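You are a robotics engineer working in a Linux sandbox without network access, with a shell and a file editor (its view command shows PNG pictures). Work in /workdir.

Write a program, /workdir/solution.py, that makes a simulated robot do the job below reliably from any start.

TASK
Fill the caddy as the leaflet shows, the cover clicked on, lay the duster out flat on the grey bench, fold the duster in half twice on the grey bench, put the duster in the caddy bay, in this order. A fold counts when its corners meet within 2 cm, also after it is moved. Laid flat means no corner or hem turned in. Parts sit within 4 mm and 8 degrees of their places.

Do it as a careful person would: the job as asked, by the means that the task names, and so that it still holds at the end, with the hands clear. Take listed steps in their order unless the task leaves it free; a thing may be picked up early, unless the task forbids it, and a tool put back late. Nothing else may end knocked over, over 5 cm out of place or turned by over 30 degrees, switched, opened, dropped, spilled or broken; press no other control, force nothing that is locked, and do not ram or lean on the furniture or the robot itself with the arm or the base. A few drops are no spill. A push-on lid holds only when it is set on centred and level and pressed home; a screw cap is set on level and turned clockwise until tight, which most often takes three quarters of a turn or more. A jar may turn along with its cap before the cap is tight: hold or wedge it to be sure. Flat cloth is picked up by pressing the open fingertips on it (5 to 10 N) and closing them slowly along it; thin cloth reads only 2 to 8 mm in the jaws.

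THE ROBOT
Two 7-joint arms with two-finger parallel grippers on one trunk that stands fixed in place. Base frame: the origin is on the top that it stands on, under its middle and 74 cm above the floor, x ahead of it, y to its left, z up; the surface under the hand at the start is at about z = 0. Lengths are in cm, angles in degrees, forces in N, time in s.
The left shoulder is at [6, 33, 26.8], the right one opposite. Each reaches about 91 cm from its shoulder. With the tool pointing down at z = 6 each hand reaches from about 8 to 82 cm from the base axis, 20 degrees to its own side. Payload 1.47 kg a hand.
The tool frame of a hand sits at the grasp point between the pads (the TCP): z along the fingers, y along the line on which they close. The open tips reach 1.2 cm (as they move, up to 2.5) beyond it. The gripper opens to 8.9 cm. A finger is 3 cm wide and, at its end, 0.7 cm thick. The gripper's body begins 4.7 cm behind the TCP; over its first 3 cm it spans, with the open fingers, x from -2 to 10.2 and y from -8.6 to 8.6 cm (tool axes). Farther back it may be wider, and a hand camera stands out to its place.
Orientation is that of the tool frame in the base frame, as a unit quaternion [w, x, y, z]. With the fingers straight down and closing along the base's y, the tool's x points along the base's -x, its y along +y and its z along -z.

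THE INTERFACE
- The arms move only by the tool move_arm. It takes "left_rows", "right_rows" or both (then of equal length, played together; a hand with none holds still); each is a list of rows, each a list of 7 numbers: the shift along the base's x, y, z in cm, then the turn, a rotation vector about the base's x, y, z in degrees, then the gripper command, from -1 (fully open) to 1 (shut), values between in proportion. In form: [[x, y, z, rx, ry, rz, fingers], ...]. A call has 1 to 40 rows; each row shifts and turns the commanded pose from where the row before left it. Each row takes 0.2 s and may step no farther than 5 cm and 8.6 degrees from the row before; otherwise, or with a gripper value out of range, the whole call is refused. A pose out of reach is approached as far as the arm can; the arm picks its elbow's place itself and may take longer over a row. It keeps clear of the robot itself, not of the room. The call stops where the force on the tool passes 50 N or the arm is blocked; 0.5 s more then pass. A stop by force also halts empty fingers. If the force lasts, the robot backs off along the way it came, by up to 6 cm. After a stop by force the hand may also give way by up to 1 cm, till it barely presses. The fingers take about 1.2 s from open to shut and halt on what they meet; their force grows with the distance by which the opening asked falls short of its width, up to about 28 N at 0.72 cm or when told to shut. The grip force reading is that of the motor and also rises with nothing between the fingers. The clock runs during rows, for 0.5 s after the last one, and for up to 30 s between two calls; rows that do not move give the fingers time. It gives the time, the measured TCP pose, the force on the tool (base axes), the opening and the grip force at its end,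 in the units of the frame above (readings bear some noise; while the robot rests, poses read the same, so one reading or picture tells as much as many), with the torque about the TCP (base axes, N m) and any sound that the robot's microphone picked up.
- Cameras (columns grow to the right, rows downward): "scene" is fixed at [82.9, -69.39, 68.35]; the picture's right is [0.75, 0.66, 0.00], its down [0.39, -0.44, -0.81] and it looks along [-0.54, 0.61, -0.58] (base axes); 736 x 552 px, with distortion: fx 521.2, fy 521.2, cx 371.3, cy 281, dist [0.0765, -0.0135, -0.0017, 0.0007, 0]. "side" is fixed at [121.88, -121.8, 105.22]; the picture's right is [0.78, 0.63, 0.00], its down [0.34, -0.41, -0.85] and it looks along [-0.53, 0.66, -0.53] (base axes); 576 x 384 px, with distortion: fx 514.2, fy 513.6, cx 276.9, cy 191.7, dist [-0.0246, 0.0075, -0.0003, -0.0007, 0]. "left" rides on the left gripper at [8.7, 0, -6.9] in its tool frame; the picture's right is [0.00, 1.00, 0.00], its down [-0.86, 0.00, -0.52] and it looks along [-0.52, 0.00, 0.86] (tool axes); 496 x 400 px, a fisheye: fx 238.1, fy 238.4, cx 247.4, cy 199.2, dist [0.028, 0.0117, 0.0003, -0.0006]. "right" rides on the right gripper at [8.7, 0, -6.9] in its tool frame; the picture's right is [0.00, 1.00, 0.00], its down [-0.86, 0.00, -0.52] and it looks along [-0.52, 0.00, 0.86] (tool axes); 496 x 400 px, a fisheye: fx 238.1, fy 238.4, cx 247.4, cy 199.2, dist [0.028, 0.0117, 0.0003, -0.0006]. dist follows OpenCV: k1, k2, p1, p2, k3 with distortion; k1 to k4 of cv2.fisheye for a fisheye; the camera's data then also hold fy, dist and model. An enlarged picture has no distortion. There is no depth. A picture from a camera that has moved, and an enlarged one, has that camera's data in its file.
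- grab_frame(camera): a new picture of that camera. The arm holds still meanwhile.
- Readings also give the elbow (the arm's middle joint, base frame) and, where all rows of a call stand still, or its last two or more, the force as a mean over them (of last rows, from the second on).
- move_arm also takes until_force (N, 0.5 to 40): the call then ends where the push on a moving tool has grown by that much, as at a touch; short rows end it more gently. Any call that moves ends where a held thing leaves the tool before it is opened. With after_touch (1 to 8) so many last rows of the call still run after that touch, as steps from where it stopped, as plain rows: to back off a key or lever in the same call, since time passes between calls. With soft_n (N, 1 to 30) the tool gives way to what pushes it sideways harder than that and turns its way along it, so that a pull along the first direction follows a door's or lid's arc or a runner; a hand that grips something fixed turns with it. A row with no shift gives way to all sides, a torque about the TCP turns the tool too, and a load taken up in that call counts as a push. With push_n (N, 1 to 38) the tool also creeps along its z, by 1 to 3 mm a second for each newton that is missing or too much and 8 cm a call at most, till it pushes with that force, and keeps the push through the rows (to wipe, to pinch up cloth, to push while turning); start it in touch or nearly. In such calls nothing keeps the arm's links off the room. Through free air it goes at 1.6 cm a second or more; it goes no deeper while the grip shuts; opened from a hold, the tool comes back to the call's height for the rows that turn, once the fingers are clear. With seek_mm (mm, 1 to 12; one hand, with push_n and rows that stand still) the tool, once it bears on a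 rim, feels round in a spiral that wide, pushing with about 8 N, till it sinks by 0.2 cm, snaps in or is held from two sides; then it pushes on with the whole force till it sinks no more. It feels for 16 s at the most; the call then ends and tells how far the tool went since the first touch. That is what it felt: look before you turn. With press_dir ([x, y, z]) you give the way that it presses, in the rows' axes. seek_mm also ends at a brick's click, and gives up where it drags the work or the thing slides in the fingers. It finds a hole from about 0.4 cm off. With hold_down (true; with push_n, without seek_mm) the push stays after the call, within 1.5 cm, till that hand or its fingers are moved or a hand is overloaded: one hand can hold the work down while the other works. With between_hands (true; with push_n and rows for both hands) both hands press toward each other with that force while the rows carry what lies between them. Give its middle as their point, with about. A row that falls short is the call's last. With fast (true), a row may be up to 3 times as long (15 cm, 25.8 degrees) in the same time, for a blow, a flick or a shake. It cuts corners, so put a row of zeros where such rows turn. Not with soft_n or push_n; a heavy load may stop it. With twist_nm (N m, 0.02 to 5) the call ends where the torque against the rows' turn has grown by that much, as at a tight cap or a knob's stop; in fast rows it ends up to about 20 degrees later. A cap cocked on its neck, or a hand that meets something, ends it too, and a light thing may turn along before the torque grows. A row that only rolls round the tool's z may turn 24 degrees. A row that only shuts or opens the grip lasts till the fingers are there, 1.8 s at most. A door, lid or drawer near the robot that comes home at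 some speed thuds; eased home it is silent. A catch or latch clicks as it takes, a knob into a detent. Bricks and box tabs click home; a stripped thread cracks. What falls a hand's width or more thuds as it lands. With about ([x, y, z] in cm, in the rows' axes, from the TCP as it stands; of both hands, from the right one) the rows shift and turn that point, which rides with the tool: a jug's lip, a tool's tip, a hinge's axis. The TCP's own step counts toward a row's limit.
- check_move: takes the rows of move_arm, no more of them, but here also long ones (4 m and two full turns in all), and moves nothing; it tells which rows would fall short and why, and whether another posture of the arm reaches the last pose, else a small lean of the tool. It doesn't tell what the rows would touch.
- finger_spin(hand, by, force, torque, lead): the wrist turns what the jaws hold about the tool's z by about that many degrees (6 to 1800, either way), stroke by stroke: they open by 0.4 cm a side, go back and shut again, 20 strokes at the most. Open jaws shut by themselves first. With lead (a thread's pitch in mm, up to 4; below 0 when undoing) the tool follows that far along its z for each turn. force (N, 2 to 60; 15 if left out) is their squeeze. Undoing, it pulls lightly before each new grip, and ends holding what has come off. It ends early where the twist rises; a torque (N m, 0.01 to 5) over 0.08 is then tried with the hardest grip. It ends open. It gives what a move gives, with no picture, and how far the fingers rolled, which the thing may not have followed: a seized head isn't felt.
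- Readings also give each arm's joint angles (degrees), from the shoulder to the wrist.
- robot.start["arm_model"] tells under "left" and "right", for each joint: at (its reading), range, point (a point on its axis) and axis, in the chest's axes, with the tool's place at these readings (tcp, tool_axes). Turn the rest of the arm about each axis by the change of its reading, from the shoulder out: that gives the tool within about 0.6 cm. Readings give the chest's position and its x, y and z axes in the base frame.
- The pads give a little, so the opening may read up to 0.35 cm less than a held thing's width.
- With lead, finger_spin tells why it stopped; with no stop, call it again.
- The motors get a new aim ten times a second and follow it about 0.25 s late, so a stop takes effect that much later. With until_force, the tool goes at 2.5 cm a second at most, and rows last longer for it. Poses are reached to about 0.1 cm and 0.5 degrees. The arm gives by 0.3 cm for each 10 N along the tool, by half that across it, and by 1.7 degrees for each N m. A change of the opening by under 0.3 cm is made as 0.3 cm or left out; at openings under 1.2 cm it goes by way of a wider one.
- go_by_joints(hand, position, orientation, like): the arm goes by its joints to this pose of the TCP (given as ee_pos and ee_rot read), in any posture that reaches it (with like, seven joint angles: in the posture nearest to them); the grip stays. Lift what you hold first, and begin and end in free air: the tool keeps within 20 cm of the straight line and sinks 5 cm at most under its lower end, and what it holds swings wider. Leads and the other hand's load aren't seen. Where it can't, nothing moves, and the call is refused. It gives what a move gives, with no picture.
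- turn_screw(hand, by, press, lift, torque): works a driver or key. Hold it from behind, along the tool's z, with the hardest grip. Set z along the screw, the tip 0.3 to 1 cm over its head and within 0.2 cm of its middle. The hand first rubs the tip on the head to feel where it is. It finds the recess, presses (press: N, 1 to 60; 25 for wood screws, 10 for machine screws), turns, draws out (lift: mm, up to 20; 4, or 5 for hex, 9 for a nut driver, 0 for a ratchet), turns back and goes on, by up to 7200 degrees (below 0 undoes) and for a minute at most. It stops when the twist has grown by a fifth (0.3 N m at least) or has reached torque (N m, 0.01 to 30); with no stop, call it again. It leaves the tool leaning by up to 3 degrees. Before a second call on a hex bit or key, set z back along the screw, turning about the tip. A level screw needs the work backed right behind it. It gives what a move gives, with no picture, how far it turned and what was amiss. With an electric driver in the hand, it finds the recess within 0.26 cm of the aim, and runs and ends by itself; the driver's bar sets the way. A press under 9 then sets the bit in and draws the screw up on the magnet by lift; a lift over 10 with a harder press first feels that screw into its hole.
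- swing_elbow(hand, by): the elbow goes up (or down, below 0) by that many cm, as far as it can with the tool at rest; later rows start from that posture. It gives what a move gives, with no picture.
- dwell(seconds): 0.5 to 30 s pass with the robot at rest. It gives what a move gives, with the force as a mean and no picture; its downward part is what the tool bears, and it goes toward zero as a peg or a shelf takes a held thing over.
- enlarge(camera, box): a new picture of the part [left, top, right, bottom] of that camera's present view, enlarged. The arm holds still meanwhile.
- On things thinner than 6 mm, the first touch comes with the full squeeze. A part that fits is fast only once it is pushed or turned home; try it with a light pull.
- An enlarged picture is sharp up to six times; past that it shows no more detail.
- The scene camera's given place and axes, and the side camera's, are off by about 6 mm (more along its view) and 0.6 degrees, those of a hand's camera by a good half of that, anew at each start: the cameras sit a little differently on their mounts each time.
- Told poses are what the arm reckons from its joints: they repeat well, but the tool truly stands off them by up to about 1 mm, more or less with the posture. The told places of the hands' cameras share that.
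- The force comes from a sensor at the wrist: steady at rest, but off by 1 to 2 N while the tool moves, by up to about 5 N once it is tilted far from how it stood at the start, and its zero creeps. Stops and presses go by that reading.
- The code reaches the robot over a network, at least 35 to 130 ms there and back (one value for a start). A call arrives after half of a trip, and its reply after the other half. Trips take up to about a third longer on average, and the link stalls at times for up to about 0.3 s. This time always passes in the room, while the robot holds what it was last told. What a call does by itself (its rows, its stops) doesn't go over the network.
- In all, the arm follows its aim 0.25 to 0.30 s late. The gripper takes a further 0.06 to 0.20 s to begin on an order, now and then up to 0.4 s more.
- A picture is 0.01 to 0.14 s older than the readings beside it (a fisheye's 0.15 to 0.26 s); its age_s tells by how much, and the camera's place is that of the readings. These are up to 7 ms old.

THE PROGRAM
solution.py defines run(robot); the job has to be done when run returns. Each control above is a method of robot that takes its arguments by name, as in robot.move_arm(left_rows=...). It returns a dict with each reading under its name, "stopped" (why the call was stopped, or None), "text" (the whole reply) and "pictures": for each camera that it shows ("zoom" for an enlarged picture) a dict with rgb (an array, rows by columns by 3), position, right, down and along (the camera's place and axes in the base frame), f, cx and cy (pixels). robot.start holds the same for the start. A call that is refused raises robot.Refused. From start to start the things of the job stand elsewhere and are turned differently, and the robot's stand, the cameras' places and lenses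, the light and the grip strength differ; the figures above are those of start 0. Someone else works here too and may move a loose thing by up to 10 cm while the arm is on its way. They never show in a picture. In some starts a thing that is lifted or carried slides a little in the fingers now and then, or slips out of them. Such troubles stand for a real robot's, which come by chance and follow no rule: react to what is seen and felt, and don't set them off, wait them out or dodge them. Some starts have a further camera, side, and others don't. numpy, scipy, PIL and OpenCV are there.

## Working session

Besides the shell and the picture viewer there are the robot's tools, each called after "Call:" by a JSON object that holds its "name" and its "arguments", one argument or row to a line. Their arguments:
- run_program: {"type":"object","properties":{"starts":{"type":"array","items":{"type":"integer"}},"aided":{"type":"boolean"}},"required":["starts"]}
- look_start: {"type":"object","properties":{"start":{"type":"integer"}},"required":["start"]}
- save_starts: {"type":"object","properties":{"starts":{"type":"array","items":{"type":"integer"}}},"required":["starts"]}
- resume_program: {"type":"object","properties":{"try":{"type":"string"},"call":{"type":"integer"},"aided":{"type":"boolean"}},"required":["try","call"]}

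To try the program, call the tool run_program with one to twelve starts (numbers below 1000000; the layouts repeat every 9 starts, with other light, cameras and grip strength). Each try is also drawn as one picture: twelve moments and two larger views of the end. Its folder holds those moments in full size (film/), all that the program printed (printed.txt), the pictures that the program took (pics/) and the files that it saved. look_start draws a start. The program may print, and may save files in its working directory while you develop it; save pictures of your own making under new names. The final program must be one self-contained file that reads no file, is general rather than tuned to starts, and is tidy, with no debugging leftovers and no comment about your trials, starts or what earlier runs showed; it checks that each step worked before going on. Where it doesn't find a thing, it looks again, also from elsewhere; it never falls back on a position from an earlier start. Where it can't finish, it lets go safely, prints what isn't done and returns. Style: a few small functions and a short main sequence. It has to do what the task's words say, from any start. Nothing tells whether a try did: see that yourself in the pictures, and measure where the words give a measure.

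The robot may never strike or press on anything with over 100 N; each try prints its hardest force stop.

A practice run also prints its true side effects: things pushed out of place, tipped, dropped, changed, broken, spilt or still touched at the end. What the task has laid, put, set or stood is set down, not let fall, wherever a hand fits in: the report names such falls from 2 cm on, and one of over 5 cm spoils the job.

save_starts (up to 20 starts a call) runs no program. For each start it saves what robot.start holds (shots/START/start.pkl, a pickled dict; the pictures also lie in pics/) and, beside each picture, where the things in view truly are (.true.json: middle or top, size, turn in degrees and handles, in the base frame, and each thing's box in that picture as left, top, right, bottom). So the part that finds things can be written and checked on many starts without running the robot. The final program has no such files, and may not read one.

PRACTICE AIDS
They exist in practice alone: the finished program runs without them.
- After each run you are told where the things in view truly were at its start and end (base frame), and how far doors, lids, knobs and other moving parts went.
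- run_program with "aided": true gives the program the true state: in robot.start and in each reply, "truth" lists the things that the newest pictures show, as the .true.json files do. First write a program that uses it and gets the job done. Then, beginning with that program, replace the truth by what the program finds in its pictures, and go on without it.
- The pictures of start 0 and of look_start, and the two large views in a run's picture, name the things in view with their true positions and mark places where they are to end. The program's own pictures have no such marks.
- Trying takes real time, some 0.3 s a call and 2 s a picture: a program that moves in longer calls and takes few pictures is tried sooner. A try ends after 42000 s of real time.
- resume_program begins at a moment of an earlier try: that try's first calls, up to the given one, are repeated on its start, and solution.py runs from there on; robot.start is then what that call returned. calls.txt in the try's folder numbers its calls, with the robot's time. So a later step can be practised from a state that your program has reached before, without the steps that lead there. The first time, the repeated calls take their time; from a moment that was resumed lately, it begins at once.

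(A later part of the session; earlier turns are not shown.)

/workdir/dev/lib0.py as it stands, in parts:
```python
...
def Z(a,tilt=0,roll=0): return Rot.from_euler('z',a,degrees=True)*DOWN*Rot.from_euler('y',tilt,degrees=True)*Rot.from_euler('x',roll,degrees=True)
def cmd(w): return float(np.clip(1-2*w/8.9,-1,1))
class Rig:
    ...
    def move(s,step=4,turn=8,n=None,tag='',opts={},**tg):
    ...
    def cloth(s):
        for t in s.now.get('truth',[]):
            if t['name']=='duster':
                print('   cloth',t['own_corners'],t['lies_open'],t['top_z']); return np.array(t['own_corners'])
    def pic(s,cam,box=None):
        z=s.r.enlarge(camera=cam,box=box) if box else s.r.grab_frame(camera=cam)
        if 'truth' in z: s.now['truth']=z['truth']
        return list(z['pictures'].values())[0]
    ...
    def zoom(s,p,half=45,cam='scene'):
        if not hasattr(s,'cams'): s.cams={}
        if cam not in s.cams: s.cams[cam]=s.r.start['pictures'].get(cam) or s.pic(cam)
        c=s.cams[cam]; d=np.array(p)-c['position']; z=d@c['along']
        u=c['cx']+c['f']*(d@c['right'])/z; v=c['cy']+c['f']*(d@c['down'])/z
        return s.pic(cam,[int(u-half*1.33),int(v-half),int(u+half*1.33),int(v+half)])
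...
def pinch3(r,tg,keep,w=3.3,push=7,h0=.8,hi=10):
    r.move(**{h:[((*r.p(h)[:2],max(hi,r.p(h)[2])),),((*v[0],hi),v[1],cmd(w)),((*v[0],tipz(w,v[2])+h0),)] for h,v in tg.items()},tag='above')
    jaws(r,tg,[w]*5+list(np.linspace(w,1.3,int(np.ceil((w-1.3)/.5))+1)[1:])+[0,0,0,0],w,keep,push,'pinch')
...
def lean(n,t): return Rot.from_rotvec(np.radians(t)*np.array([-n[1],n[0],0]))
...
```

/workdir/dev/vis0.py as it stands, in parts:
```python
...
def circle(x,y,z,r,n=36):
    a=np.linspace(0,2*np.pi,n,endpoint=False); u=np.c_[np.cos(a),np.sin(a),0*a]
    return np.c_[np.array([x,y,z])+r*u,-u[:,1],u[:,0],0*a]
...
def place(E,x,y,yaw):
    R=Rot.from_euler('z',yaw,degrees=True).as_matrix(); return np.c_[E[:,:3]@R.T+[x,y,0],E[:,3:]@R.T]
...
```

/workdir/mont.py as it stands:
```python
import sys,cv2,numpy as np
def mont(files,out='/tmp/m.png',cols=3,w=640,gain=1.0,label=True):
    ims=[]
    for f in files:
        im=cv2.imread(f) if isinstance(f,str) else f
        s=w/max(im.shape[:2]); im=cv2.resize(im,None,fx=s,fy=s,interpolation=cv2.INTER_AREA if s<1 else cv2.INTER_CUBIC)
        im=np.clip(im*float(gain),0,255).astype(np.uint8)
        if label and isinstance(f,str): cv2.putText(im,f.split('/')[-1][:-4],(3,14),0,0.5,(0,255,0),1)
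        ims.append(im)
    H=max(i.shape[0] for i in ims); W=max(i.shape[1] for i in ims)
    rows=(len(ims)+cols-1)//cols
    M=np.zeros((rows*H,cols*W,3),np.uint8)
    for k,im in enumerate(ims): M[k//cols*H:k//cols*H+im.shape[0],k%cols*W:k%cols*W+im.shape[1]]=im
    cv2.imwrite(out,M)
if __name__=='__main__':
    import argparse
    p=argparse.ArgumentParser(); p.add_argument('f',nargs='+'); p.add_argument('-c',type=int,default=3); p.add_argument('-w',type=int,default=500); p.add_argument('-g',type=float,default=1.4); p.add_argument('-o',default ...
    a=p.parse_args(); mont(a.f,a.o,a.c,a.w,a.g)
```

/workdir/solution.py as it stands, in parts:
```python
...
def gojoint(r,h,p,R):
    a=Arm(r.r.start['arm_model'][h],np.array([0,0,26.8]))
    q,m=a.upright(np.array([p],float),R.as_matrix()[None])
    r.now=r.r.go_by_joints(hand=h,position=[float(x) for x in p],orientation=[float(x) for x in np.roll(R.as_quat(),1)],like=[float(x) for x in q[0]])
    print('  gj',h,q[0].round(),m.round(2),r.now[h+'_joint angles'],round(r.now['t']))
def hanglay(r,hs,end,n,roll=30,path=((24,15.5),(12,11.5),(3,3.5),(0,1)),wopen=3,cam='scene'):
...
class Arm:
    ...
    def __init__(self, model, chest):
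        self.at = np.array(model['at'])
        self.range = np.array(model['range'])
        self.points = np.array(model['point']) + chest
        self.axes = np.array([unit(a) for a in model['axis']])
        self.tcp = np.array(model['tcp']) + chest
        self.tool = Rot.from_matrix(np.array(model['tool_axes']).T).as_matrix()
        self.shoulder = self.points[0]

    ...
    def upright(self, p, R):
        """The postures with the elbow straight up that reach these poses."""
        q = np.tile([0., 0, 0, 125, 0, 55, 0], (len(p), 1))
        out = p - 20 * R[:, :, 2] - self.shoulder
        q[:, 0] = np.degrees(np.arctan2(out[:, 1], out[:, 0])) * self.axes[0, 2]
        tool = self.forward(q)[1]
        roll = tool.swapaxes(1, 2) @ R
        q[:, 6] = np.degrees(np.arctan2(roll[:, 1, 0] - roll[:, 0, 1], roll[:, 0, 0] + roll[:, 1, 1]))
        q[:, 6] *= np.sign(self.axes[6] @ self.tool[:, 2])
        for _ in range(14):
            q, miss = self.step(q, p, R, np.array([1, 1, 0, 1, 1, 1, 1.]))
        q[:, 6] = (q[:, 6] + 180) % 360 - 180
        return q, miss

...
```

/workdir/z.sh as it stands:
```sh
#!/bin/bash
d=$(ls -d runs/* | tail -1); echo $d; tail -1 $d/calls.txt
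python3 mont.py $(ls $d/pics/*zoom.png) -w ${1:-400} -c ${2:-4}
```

Call:
{"name": "resume_program", "arguments": {
  "try": "runs/026_start0",
  "call": 49,
  "aided": true
}}

```text
start 0: the program ran to its end; ended at 142 s after 19 calls; force stops 0; side effects: none; picture: runs/028_start0/film.png
truly, at the start (base frame, cm): pump bottle middle [33.5, -36.5, 6.6], turned 111.0 degrees; slim black marker middle [29.2, -25.3, 6.9], turned 111.0 degrees; slim orange marker middle [31.2, -30.4, 6.9], turned 111.0 degrees; red eraser middle [39.7, -24.6, 2.5], turned 111.0 degrees; pump cover middle [43.2, -33.9, 2.6], turned 111.0 degrees; duster middle [27.4, 2.8, 2.0], its own corners [[36.1, 7.5, 0.3], [35.7, -2.5, 0.4], [17.6, -3.1, 0.3], [26.1, 14.9, 0.6]], 29% lying open; grey bench top [12.6, -2.0, 0.0], turned -90.0 degrees; caddy bay top [37.6, 39.0, 0.6], turned 90.0 degrees; cleaning caddy middle [37.6, 35.0, 2.0], turned 90.0 degrees; small parts board middle [36.4, -30.1, 1.9], turned 111.0 degrees
truly, at the end (base frame, cm): pump bottle middle [33.5, -36.5, 6.6], turned 111.0 degrees; slim black marker middle [29.2, -25.3, 6.9], turned 111.0 degrees; slim orange marker middle [31.2, -30.4, 6.9], turned 111.0 degrees; red eraser middle [39.7, -24.6, 2.5], turned 111.0 degrees; pump cover middle [43.2, -33.9, 2.6], turned 111.0 degrees; duster middle [33.2, 4.4, 0.6], its own corners [[47.9, -1.9, 0.3], [18.3, -1.7, 0.3], [18.5, -2.6, 0.7], [48.1, -2.5, 1.1]], 52% lying open; grey bench top [12.6, -2.0, 0.0], turned -90.0 degrees; caddy bay top [37.6, 39.0, 0.6], turned 90.0 degrees; cleaning caddy middle [37.6, 35.0, 2.0], turned 90.0 degrees; small parts board middle [36.4, -30.1, 1.9], turned 111.0 degrees; caddy leaflet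 middle [-15.2, -26.8, 13.3], turned 85.0 degrees
start far [ 0.2 -0.6  0.8] near [ 0.2 -0.9  0.4] [-1.8 -1.8] [2.6]
[ t=113 real=2] r [ 26.96 -24.95  25.03] F[0.1, 0.3, 0.2] w2.6 g0.0 
press far far [ 0.2 -0.6  0.8] near [ 0.2 -0.9  0.4] [-1.8 -1.8] [1.6]
press mid far [ 0.2 -0.6  0.8] near [ 0.2 -0.9  0.4] [-1.8 -1.8] [1.6]
skim near far [ 0.2 -0.6  0.8] near [ 0.2 -0.9  0.4] [-1.9 -1.7] [1.5]
wipe far far [ 0.2 -0.6  0.8] near [ 0.2 -0.9  0.4] [-1.9 -1.7] [1.5]
```

```bash
cd /workdir
cat > dev/e19.py <<'E'
import io,contextlib
def run(robot):
    r=Rig(robot); r.log=lambda *a,**k:None
    def st(tag):
        r.now=robot.dwell(seconds=.5)
        with contextlib.redirect_stdout(io.StringIO()): c=r.cloth()
        print(tag,r.now['left_grip_width'],r.now['right_grip_width'],'left',(c[0]-c[3]).round(1),'right',(c[1]-c[2]).round(1),c[:,0],c[:,2]);return c
    r.pic('scene',[330,220,500,340]); st('start')
    pinch3(r,{'left':((23.2+DL,17.7),Z(90),0),'right':((23.2+DR,-11.4),Z(-90),0)},{'left':(0,0),'right':(0,0)},w=W,push=9); st('pinch')
    n=np.array([1.,0]); Y={'left':17.2,'right':-11.0}; R0={'left':Z(90),'right':Z(-90)}
    def pose(h,back,z,roll):
        R=lean(n,roll)*R0[h]; return (np.r_[45-back,Y[h],z]-R.apply([0,0,2.45]),R)
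    r.move(**{h:pose(h,22,16.5,0) for h in Y},step=2); st('hang')
    r.move(**{h:[pose(h,*w) for w in ((21,15.5,0),(12,11.5,10),(4,3.5,25),(2,1.2,25))] for h in Y},step=1.5); st('laid')
    r.move(**{h:pose(h,-1,1.0,25) for h in Y},step=1); st('dragged')
    r.zoom((44,-11,1),16); r.zoom((37,-11,1),35)
    r.move(**{h:(None,None,cmd(2.6)) for h in Y},n=2)
    r.move(**{h:pose(h,-4,8,25) for h in Y},step=1.5); st('free')
    r.zoom((44,-11,1),16)
E
(cat dev/lib0.py dev/kin.py dev/e19.py; echo "DL,DR,W=-1.0,-.5,4.5") > solution.py
```

```text
(no output)
```

Call:
{"name": "resume_program", "arguments": {
  "try": "runs/017_start0",
  "call": 31,
  "aided": true
}}

```text
start 0: the program ran to its end; ended at 103 s after 18 calls; force stops 0; side effects: none; picture: runs/029_start0/film.png
truly, at the start (base frame, cm): pump bottle middle [33.5, -36.5, 6.6], turned 111.0 degrees; slim black marker middle [29.2, -25.3, 6.9], turned 111.0 degrees; slim orange marker middle [31.2, -30.4, 6.9], turned 111.0 degrees; red eraser middle [39.7, -24.6, 2.5], turned 111.0 degrees; pump cover middle [43.2, -33.9, 2.6], turned 111.0 degrees; duster middle [27.4, 2.8, 2.0], its own corners [[36.1, 7.5, 0.3], [35.7, -2.5, 0.4], [17.6, -3.1, 0.3], [26.1, 14.9, 0.6]], 29% lying open; grey bench top [12.6, -2.0, 0.0], turned -90.0 degrees; caddy bay top [37.6, 39.0, 0.6], turned 90.0 degrees; cleaning caddy middle [37.6, 35.0, 2.0], turned 90.0 degrees; small parts board middle [36.4, -30.1, 1.9], turned 111.0 degrees
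truly, at the end (base frame, cm): pump bottle middle [33.5, -36.5, 6.6], turned 111.0 degrees; slim black marker middle [29.2, -25.3, 6.9], turned 111.0 degrees; slim orange marker middle [31.2, -30.4, 6.9], turned 111.0 degrees; red eraser middle [39.7, -24.6, 2.5], turned 111.0 degrees; pump cover middle [43.2, -33.9, 2.6], turned 111.0 degrees; duster middle [39.3, 3.3, 0.6], its own corners [[34.2, 18.0, 1.1], [33.8, -11.4, 0.9], [31.1, -11.3, 0.4], [32.2, 18.4, 0.5]], 54% lying open; grey bench top [12.6, -2.0, 0.0], turned -90.0 degrees; caddy bay top [37.6, 39.0, 0.6], turned 90.0 degrees; cleaning caddy middle [37.6, 35.0, 2.0], turned 90.0 degrees; small parts board middle [36.4, -30.1, 1.9], turned 111.0 degrees
start 4.49 5.04 left [-29.3  -0.8  -0.3] right [-29.1   0.2   0. ] [ 8.7  9.  38.1 38. ] [0.4 0.3 0.3 0.7]
pinch 0.68 0.4 left [-26.   -0.3  -0.2] right [-26.1  -0.1   0. ] [10.6 10.7 36.8 36.6] [0.5 0.3 0.3 0.7]
hang 0.44 0.4 left [-1.7 -0.3  2.8] right [-3.3 -0.2  3. ] [22.6 22.  25.3 24.3] [4.5 4.1 1.1 1.7]
laid 0.44 0.4 left [ 2.1 -0.5  0.6] right [ 2.7 -0.1  0.5] [31.8 31.  28.3 29.7] [1.1 0.9 0.4 0.5]
dragged 0.44 0.4 left [ 2.1 -0.4  0.6] right [ 2.7 -0.1  0.5] [34.3 33.9 31.2 32.2] [1.1 0.9 0.4 0.5]
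free 2.56 2.6 left [ 2.  -0.4  0.6] right [ 2.7 -0.1  0.5] [34.2 33.8 31.1 32.2] [1.1 0.9 0.4 0.5]
```

```bash
cd /workdir; ./z.sh 450 4
```

```text
runs/029_start0
49 102.5 s enlarge
```

View /tmp/m.png

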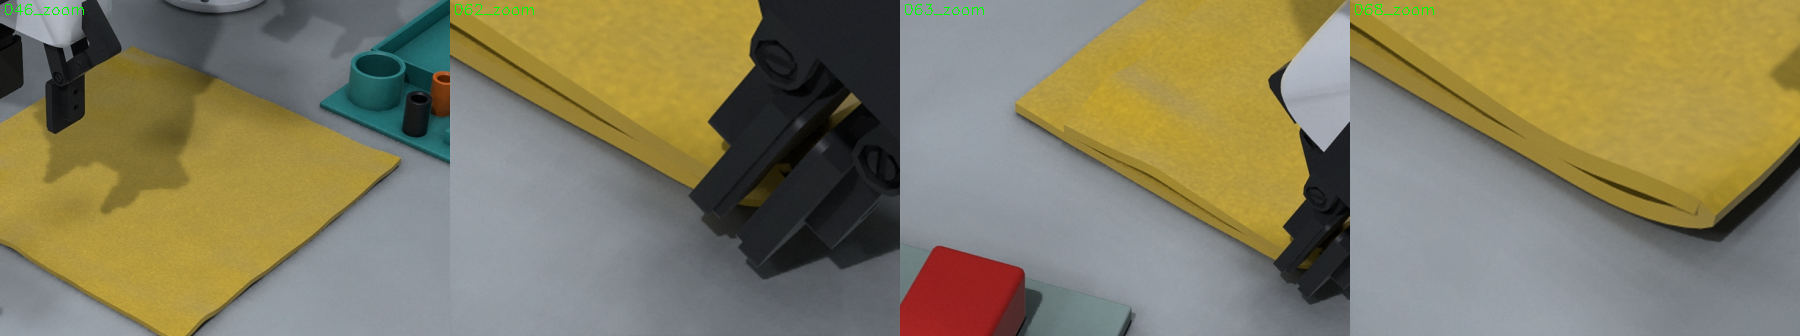

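```bash
cd /workdir
mkdir -p src; cat > src/a_base.py <<'E'
"""Fill the cleaning caddy, then spread, fold and stow the duster.

Lengths are in cm, angles in degrees and forces in N, all in the robot's base frame.
"""
from itertools import product

import cv2
import numpy as np
from scipy.ndimage import gaussian_filter, map_coordinates
from scipy.optimize import least_squares
from scipy.spatial.transform import Rotation

HANDS = ('left', 'right')
UP = np.array([0., 0., 1.])
OPEN = 8.9
HOVER = 20.
PARK = {'left': ((50, 48, 45), 90), 'right': ((50, -48, 45), -90)}
# Posts are upright cylinders that the arms keep clear of: x, y, radius, top.
MAST = [(0, 0, 6, 10), (5, 0, 4, 10), (-1, 0, 3.5, 30), (-5, 0, 5, 85)]


class Setback(Exception):
    """A step didn't work; the robot looks again and retries."""


# ---------------------------------------------------------------- geometry

def unit(v):
    return np.asarray(v, float) / np.linalg.norm(v)


def heading(angle):
    return np.array([np.cos(np.radians(angle)), np.sin(np.radians(angle)), 0.])


def bearing(v):
    return np.degrees(np.arctan2(v[1], v[0]))


def at_height(p, z):
    return np.array([p[0], p[1], z], float)


def turn(axis, angle):
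    return cv2.Rodrigues(np.radians(angle) * np.asarray(axis, float))[0]


def lean(toward, angle):
    """The turn that tips an upright thing toward a heading."""
    return turn(heading(toward + 90), angle)


def down(yaw, tilt=0.):
    """Tool axes with the fingers down, the camera behind the heading and the wrist tipped along it."""
    return lean(yaw, tilt) @ turn(UP, yaw) @ np.diag([-1., 1., -1.])


def tip_length(width):
    """How far the fingertips reach beyond the TCP at an opening."""
    return np.sqrt(5.5 ** 2 - (width / 2 - .9) ** 2) - 3


def by_tips(tips, axes, width):
    """The waypoint (TCP, tool axes, opening) that puts the fingertips at a place."""
    return tips - tip_length(width) * axes[:, 2], axes, width


E
cat > src/b_arm.py <<'E'
# ---------------------------------------------------------------- arms

class Arm:
    """Kinematics and rough shape of one arm, for many postures at once."""

    def __init__(self, model, chest):
        self.at = np.array(model['at'])
        self.range = np.array(model['range'])
        self.points = np.array(model['point']) + chest
        self.axes = np.array([unit(axis) for axis in model['axis']])
        self.tcp = np.array(model['tcp']) + chest
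        self.tool = Rotation.from_matrix(np.array(model['tool_axes']).T).as_matrix()
        self.shoulder = self.points[0]

    def forward(self, q):
        """The TCP, the tool's axes, and each joint's point and axis."""
        spin, shift = np.tile(np.eye(3), (len(q), 1, 1)), np.zeros((len(q), 3))
        points, axes = [], []
        for point, axis, angle in zip(self.points, self.axes, np.radians(q - self.at).T):
            points.append(spin @ point + shift)
            axes.append(spin @ axis)
            cross = np.cross(np.eye(3), axis)
            spin = spin @ (np.eye(3) + np.multiply.outer(np.sin(angle), cross)
                           + np.multiply.outer(1 - np.cos(angle), cross @ cross))
            shift = points[-1] - spin @ point
        return spin @ self.tcp + shift, spin @ self.tool, np.stack(points, 1), np.stack(axes, 1)

    def reach(self, q, p, axes, rounds=3, free=np.ones(7)):
        """The postures that least joint motion leads to, and by how much they miss."""
        for _ in range(rounds):
            tcp, tool, points, pivots = self.forward(q)
            gain = np.concatenate([np.cross(pivots, tcp[:, None] - points) / 30, pivots], 2) * free[:, None]
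            miss = np.c_[(p - tcp) / 30, np.cross(tool, axes, axis=1).sum(2) / 2]
            step = (gain @ np.linalg.solve(gain.swapaxes(1, 2) @ gain + 1e-3 * np.eye(6), miss[..., None]))[..., 0]
            q = q + np.degrees(step / np.maximum(1, 2 * np.abs(step).max(1, keepdims=True)))
        return q, 30 * np.linalg.norm(miss, axis=1)

    def upright(self, p, axes):
        """The postures with the elbow straight up that reach these poses."""
        q = np.tile([0., 0, 0, 125, 0, 55, 0], (len(p), 1))
        q[:, 0] = bearing((p - 20 * axes[:, :, 2] - self.shoulder).T) * self.axes[0, 2]
        roll = self.forward(q)[1].swapaxes(1, 2) @ axes
        q[:, 6] = bearing([roll[:, 0, 0] + roll[:, 1, 1], roll[:, 1, 0] - roll[:, 0, 1]])
        q[:, 6] *= np.sign(self.axes[6] @ self.tool[:, 2])
        q = self.reach(q, p, axes, 12, np.array([1, 1, 0, 1, 1, 1, 1]))[0]
        q[:, 6] = (q[:, 6] + 180) % 360 - 180
        return q

    def balls(self, q, width):
        """Balls (x, y, z, radius) that cover the fingers (the first four), the hand and the arm."""
        tcp, tool, points, axes = self.forward(q)
        knuckle, back = np.interp(width, [0, 4, OPEN], [4.4, 6.1, 7.7]), np.interp(width, [0, 4, OPEN], [4.4, 5.1, 7])
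        half = [(0, width / 2 + .2, tip_length(width) - 1.4, 1.4), (0, width / 2 + .8, -2.4, 1.5),
                (0, knuckle, -back, 1), (.4, 2.6, -7.4, 2.9), (0, 1.6, -12.5, 3.9)]
        hand = np.array([(x, side * y, z, r) for x, y, z, r in half for side in (1, -1)]
                        + [(-3.7, 0, -10, 2.6), (9.2, 0, -8.3, 1.9), (5.5, 0, -10.7, 1.2), (0, 0, -18, 4.3),
                           (0, 0, -24.7, 5)])
        wrist, elbow = points[:, 5], points[:, 3]
        back = axes[:, 4] * np.sign(((elbow - wrist) * axes[:, 4]).sum(1, keepdims=True))
        links = [wrist + k * back for k in (0, 10, 20, 30)] + [elbow, (points[:, 2] + self.shoulder) / 2]
        links += [points[:, 0] - k * UP for k in (0, 10, 20)]
        centres = np.concatenate([tcp[:, None] + hand[:, :3] @ tool.swapaxes(1, 2), np.stack(links, 1)], 1)
        return centres, np.r_[hand[:, 3], 6.5, 6, 6, 7, 7.5, 8, 8, 6.5, 6.5]

    def ease(self, q):
        """How far (in cm, roughly) a posture is from a joint's end, a stretched arm or an elbow far behind."""
        tcp, _, points, _ = self.forward(q)
        slack = np.minimum(q - self.range[:, 0], self.range[:, 1] - q).min(1)
        out, elbow = (tcp - self.shoulder)[:, :2], (points[:, 3] - self.shoulder)[:, :2]
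        behind = np.linalg.norm(elbow, axis=1) * ((out * elbow).sum(1) < 0)
        return np.min([(slack - 5) / 4, (q[:, 3] - 38) / 8, (np.abs(q[:, 5]) - 8) / 4, (13.5 - behind) / 2,
                       (points[:, 3, 2] - 30) / 2], 0)


def between(start, end, share):
    """Waypoints part of the way from start to end."""
    swing = Rotation.from_matrix(end[1] @ start[1].swapaxes(-1, -2)).as_rotvec()
    return (start[0] + share * (end[0] - start[0]), Rotation.from_rotvec(share * swing).as_matrix() @ start[1],
            start[2] + share * (end[2] - start[2]))


def steps_needed(start, end, length, angle):
    swing = Rotation.from_matrix(end[1] @ start[1].swapaxes(-1, -2)).magnitude()
    shift = np.linalg.norm(end[0] - start[0], axis=-1)
    return int(np.ceil(max(np.max(shift) / length, np.degrees(np.max(swing)) / angle, 1)))


def gap(one, other):
    """The least distance between two sets of balls."""
    (a, ra), (b, rb) = one, other
    square = (a ** 2).sum(2)[:, :, None] + (b ** 2).sum(2)[:, None] - 2 * a @ b.swapaxes(1, 2)
    return (np.sqrt(np.maximum(square, 0)) - ra[:, None] - rb).min((1, 2))


def post_gap(balls, posts):
    centres, radii = balls
    posts = np.array(posts, float)
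    aside = np.linalg.norm(centres[:, :, None, :2] - posts[:, :2], axis=3) - posts[:, 2]
    above = centres[:, :, None, 2] - posts[:, 3]
    return (np.hypot(np.maximum(aside, 0), np.maximum(above, 0)) - radii[:, None]).min((1, 2))


class Rig:
    """Plans and makes the arms' moves. A stroke gives each hand that takes part a list of waypoints."""

    def __init__(self, robot):
        self.robot, self.now = robot, robot.start
        chest = np.array(robot.start['chest position'])
        self.arms = {h: Arm(robot.start['arm_model'][h], chest) for h in HANDS}
        self.asked = {h: self.width(h) for h in HANDS}
        self.rest = {h: (np.array(p, float), down(yaw), OPEN) for h, (p, yaw) in PARK.items()}
        self.posts = {}

    def width(self, hand):
        return self.now[hand + '_grip_width']

    def pose(self, hand):
        axes = Rotation.from_quat(np.roll(self.now[hand + '_ee_rot'], -1)).as_matrix()
        return np.array(self.now[hand + '_ee_pos']), axes, self.asked[hand]

    def posture(self, hand, waypoint):
        return self.arms[hand].upright(waypoint[0][None], waypoint[1][None])

    def margins(self, strokes, ignore=()):
        """The least room that each stroke leaves; all of them use the same hands and openings."""
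        paths = {h: [(np.array([s[h][k][0] for s in strokes]), np.array([s[h][k][1] for s in strokes]), way[2])
                     for k, way in enumerate(path)] for h, path in strokes[0].items()}
        posts = MAST + [post for name, post in self.posts.items() if name not in ignore]
        q = {h: self.arms[h].upright(*path[0][:2]) for h, path in paths.items()}
        balls = {h: self.arms[h].balls(self.posture(h, self.rest[h]), OPEN) for h in HANDS if h not in paths}
        least = np.full(len(strokes), np.inf)
        for k in range(len(next(iter(paths.values())))):
            legs = {h: (path[max(k - 1, 0)], path[k]) for h, path in paths.items()}
            count = max(steps_needed(*leg, 5, 20) for leg in legs.values())
            for share in np.arange(1, count + 1) / count:
                for h, leg in legs.items():
                    p, axes, width = between(*leg, share)
                    q[h], miss = self.arms[h].reach(q[h], p, axes)
                    balls[h] = centres, radii = self.arms[h].balls(q[h], width)
                    own = gap((centres[:, :15], radii[:15]), (centres[:, -4:], radii[-4:]))
                    least = np.min([least, self.arms[h].ease(q[h]), np.where(miss > .3, -miss, np.inf), own,
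                                    post_gap(balls[h], posts) - .3, 2 * ((centres[..., 2] - radii)[:, 4:].min(1) - 1)], 0)
                least = np.minimum(least, gap(balls['left'], balls['right']))
        return least

    def choose(self, options, ignore=()):
        """Of (cost, stroke, ...) options, the one that best weighs its cost against the room it leaves."""
        best, top = None, -np.inf
        for hands in {tuple(option[1]) for option in options}:
            group = [option for option in options if tuple(option[1]) == hands]
            room = self.margins([option[1] for option in group], ignore)
            worth = np.where(room > 0, np.minimum(room, 2.5) - [option[0] for option in group], -np.inf)
            if worth.max() > top:
                best, top = group[worth.argmax()], worth.max()
        if best is None:
            raise Setback('no safe way for the arms')
        return best

    def follow(self, stroke, pace=3., **how):
        """Moves through the waypoints in straight lines, pace cm to a row. Tells why it stopped, if it did."""
        last, rows = {h: self.pose(h) for h in stroke}, {h: [] for h in stroke}
        for ways in zip(*stroke.values()):
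            count = max(steps_needed(last[h], way, pace, min(8, 4 * pace)) for h, way in zip(stroke, ways))
            for h, (p, axes, width) in zip(stroke, ways):
                swing = Rotation.from_matrix(axes @ last[h][1].T).as_rotvec(degrees=True)
                rows[h] += [[*(p - last[h][0]) / count, *swing / count, w]
                            for w in np.linspace(last[h][2], width, count + 1)[1:]]
                last[h] = p, axes, width
        return self.play(rows, **how)

    def play(self, rows, **how):
        """Plays rows of shift, turn and opening."""
        for first in range(0, len(next(iter(rows.values()))), 40):
            part = {h: np.array(rows[h][first:first + 40], float) for h in rows}
            self.asked.update({h: part[h][-1, 6] for h in part})
            self.now = self.robot.move_arm(**{h + '_rows': np.c_[r[:, :6], np.clip(1 - 2 * r[:, 6] / OPEN, -1, 1)].tolist()
                                              for h, r in part.items()}, **how)
            if self.now['stopped'] or 'out of reach' in self.now['text']:
                return self.now['stopped'] or 'out of reach'
        return None

    def move(self, stroke, pace=3.):
        """Follows a stroke through free air."""
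        stopped = self.follow(stroke, pace)
        if stopped:
            raise Setback(stopped)

    def grip(self, hands, width):
        return self.play({h: [[0, 0, 0, 0, 0, 0, width]] for h in hands})

    def rise(self):
        """Lifts each hand that is still low."""
        poses = {h: self.pose(h) for h in HANDS}
        low = {h: [(at_height(p, HOVER), axes, width)] for h, (p, axes, width) in poses.items() if p[2] < HOVER - 3}
        if low:
            self.follow(low)

    def jump(self, hand, waypoint):
        """Takes an empty hand through free air to a waypoint, ending with the elbow up."""
        like = self.posture(hand, waypoint)[0]
        if np.abs(like - self.now[hand + '_joint angles']).max() > 8 or np.linalg.norm(self.pose(hand)[0] - waypoint[0]) > .3:
            quaternion = np.roll(Rotation.from_matrix(waypoint[1]).as_quat(), 1)
            self.now = self.robot.go_by_joints(hand=hand, position=waypoint[0].tolist(),
                                               orientation=quaternion.tolist(), like=like.tolist())
            if self.now['stopped']:
                raise Setback(self.now['stopped'])

    def begin(self, stroke):
        """Brings the hands to a stroke's first waypoints and parks the one that has no part in it."""
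        self.rise()
        if len(stroke) == 2:
            self.jump('left', self.rest['left'])
        for hand in sorted(HANDS[::-1], key=lambda h: h in stroke):
            self.jump(hand, stroke[hand][0] if hand in stroke else self.rest[hand])
        for hand, path in stroke.items():
            if abs(self.asked[hand] - path[0][2]) > .2:
                self.grip([hand], path[0][2])


E
cat > /tmp/g.py <<'E'
import sys; sys.path.insert(0,'/workdir')
exec(open('src/a_base.py').read()+open('src/b_arm.py').read()); exec(open('/workdir/dev/vis0.py').read())
ims=[]
for s,cam in ((0,'scene'),(0,'side'),(2,'scene'),(3,'scene')):
    d=pickle.load(open(f'shots/{s}/start.pkl','rb')); rig=Rig(type('R',(),{'start':d}))
    c=d['pictures'][cam]; im=np.clip(c['rgb'][...,::-1]*1.4,0,255).astype(np.uint8).copy()
    def pj(P):
        D=(P-c['position'])@np.array([c['right'],c['down'],c['along']]).T
        uv=cv2.projectPoints(D.reshape(-1,3),np.zeros(3),np.zeros(3),np.array([[c['f'],0,c['cx']],[0,c['f'],c['cy']],[0,0,1]]),np.array(c.get('dist',np.zeros(5))))[0][:,0]; return uv,D[...,2]
    for h in HANDS:
        C,r=rig.arms[h].balls(np.array([d[h+'_joint angles']]),8.9); uv,z=pj(C[0])
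        for (u,v),zz,rr in zip(uv,z,r): cv2.circle(im,(int(u),int(v)),int(c['f']*rr/zz),(0,0,255),1)
    for x,y,r,t in MAST:
        uv,_=pj(circle(x,y,t,r)[:,:3]); cv2.polylines(im,[uv.astype(np.int32)],True,(0,255,0))
    ims.append(cv2.resize(im,(736,552)))
cv2.imwrite('/tmp/m.png',np.vstack([np.hstack(ims[:2]),np.hstack(ims[2:])]))
E
python3 /tmp/g.py
```

```text
(no output)
```

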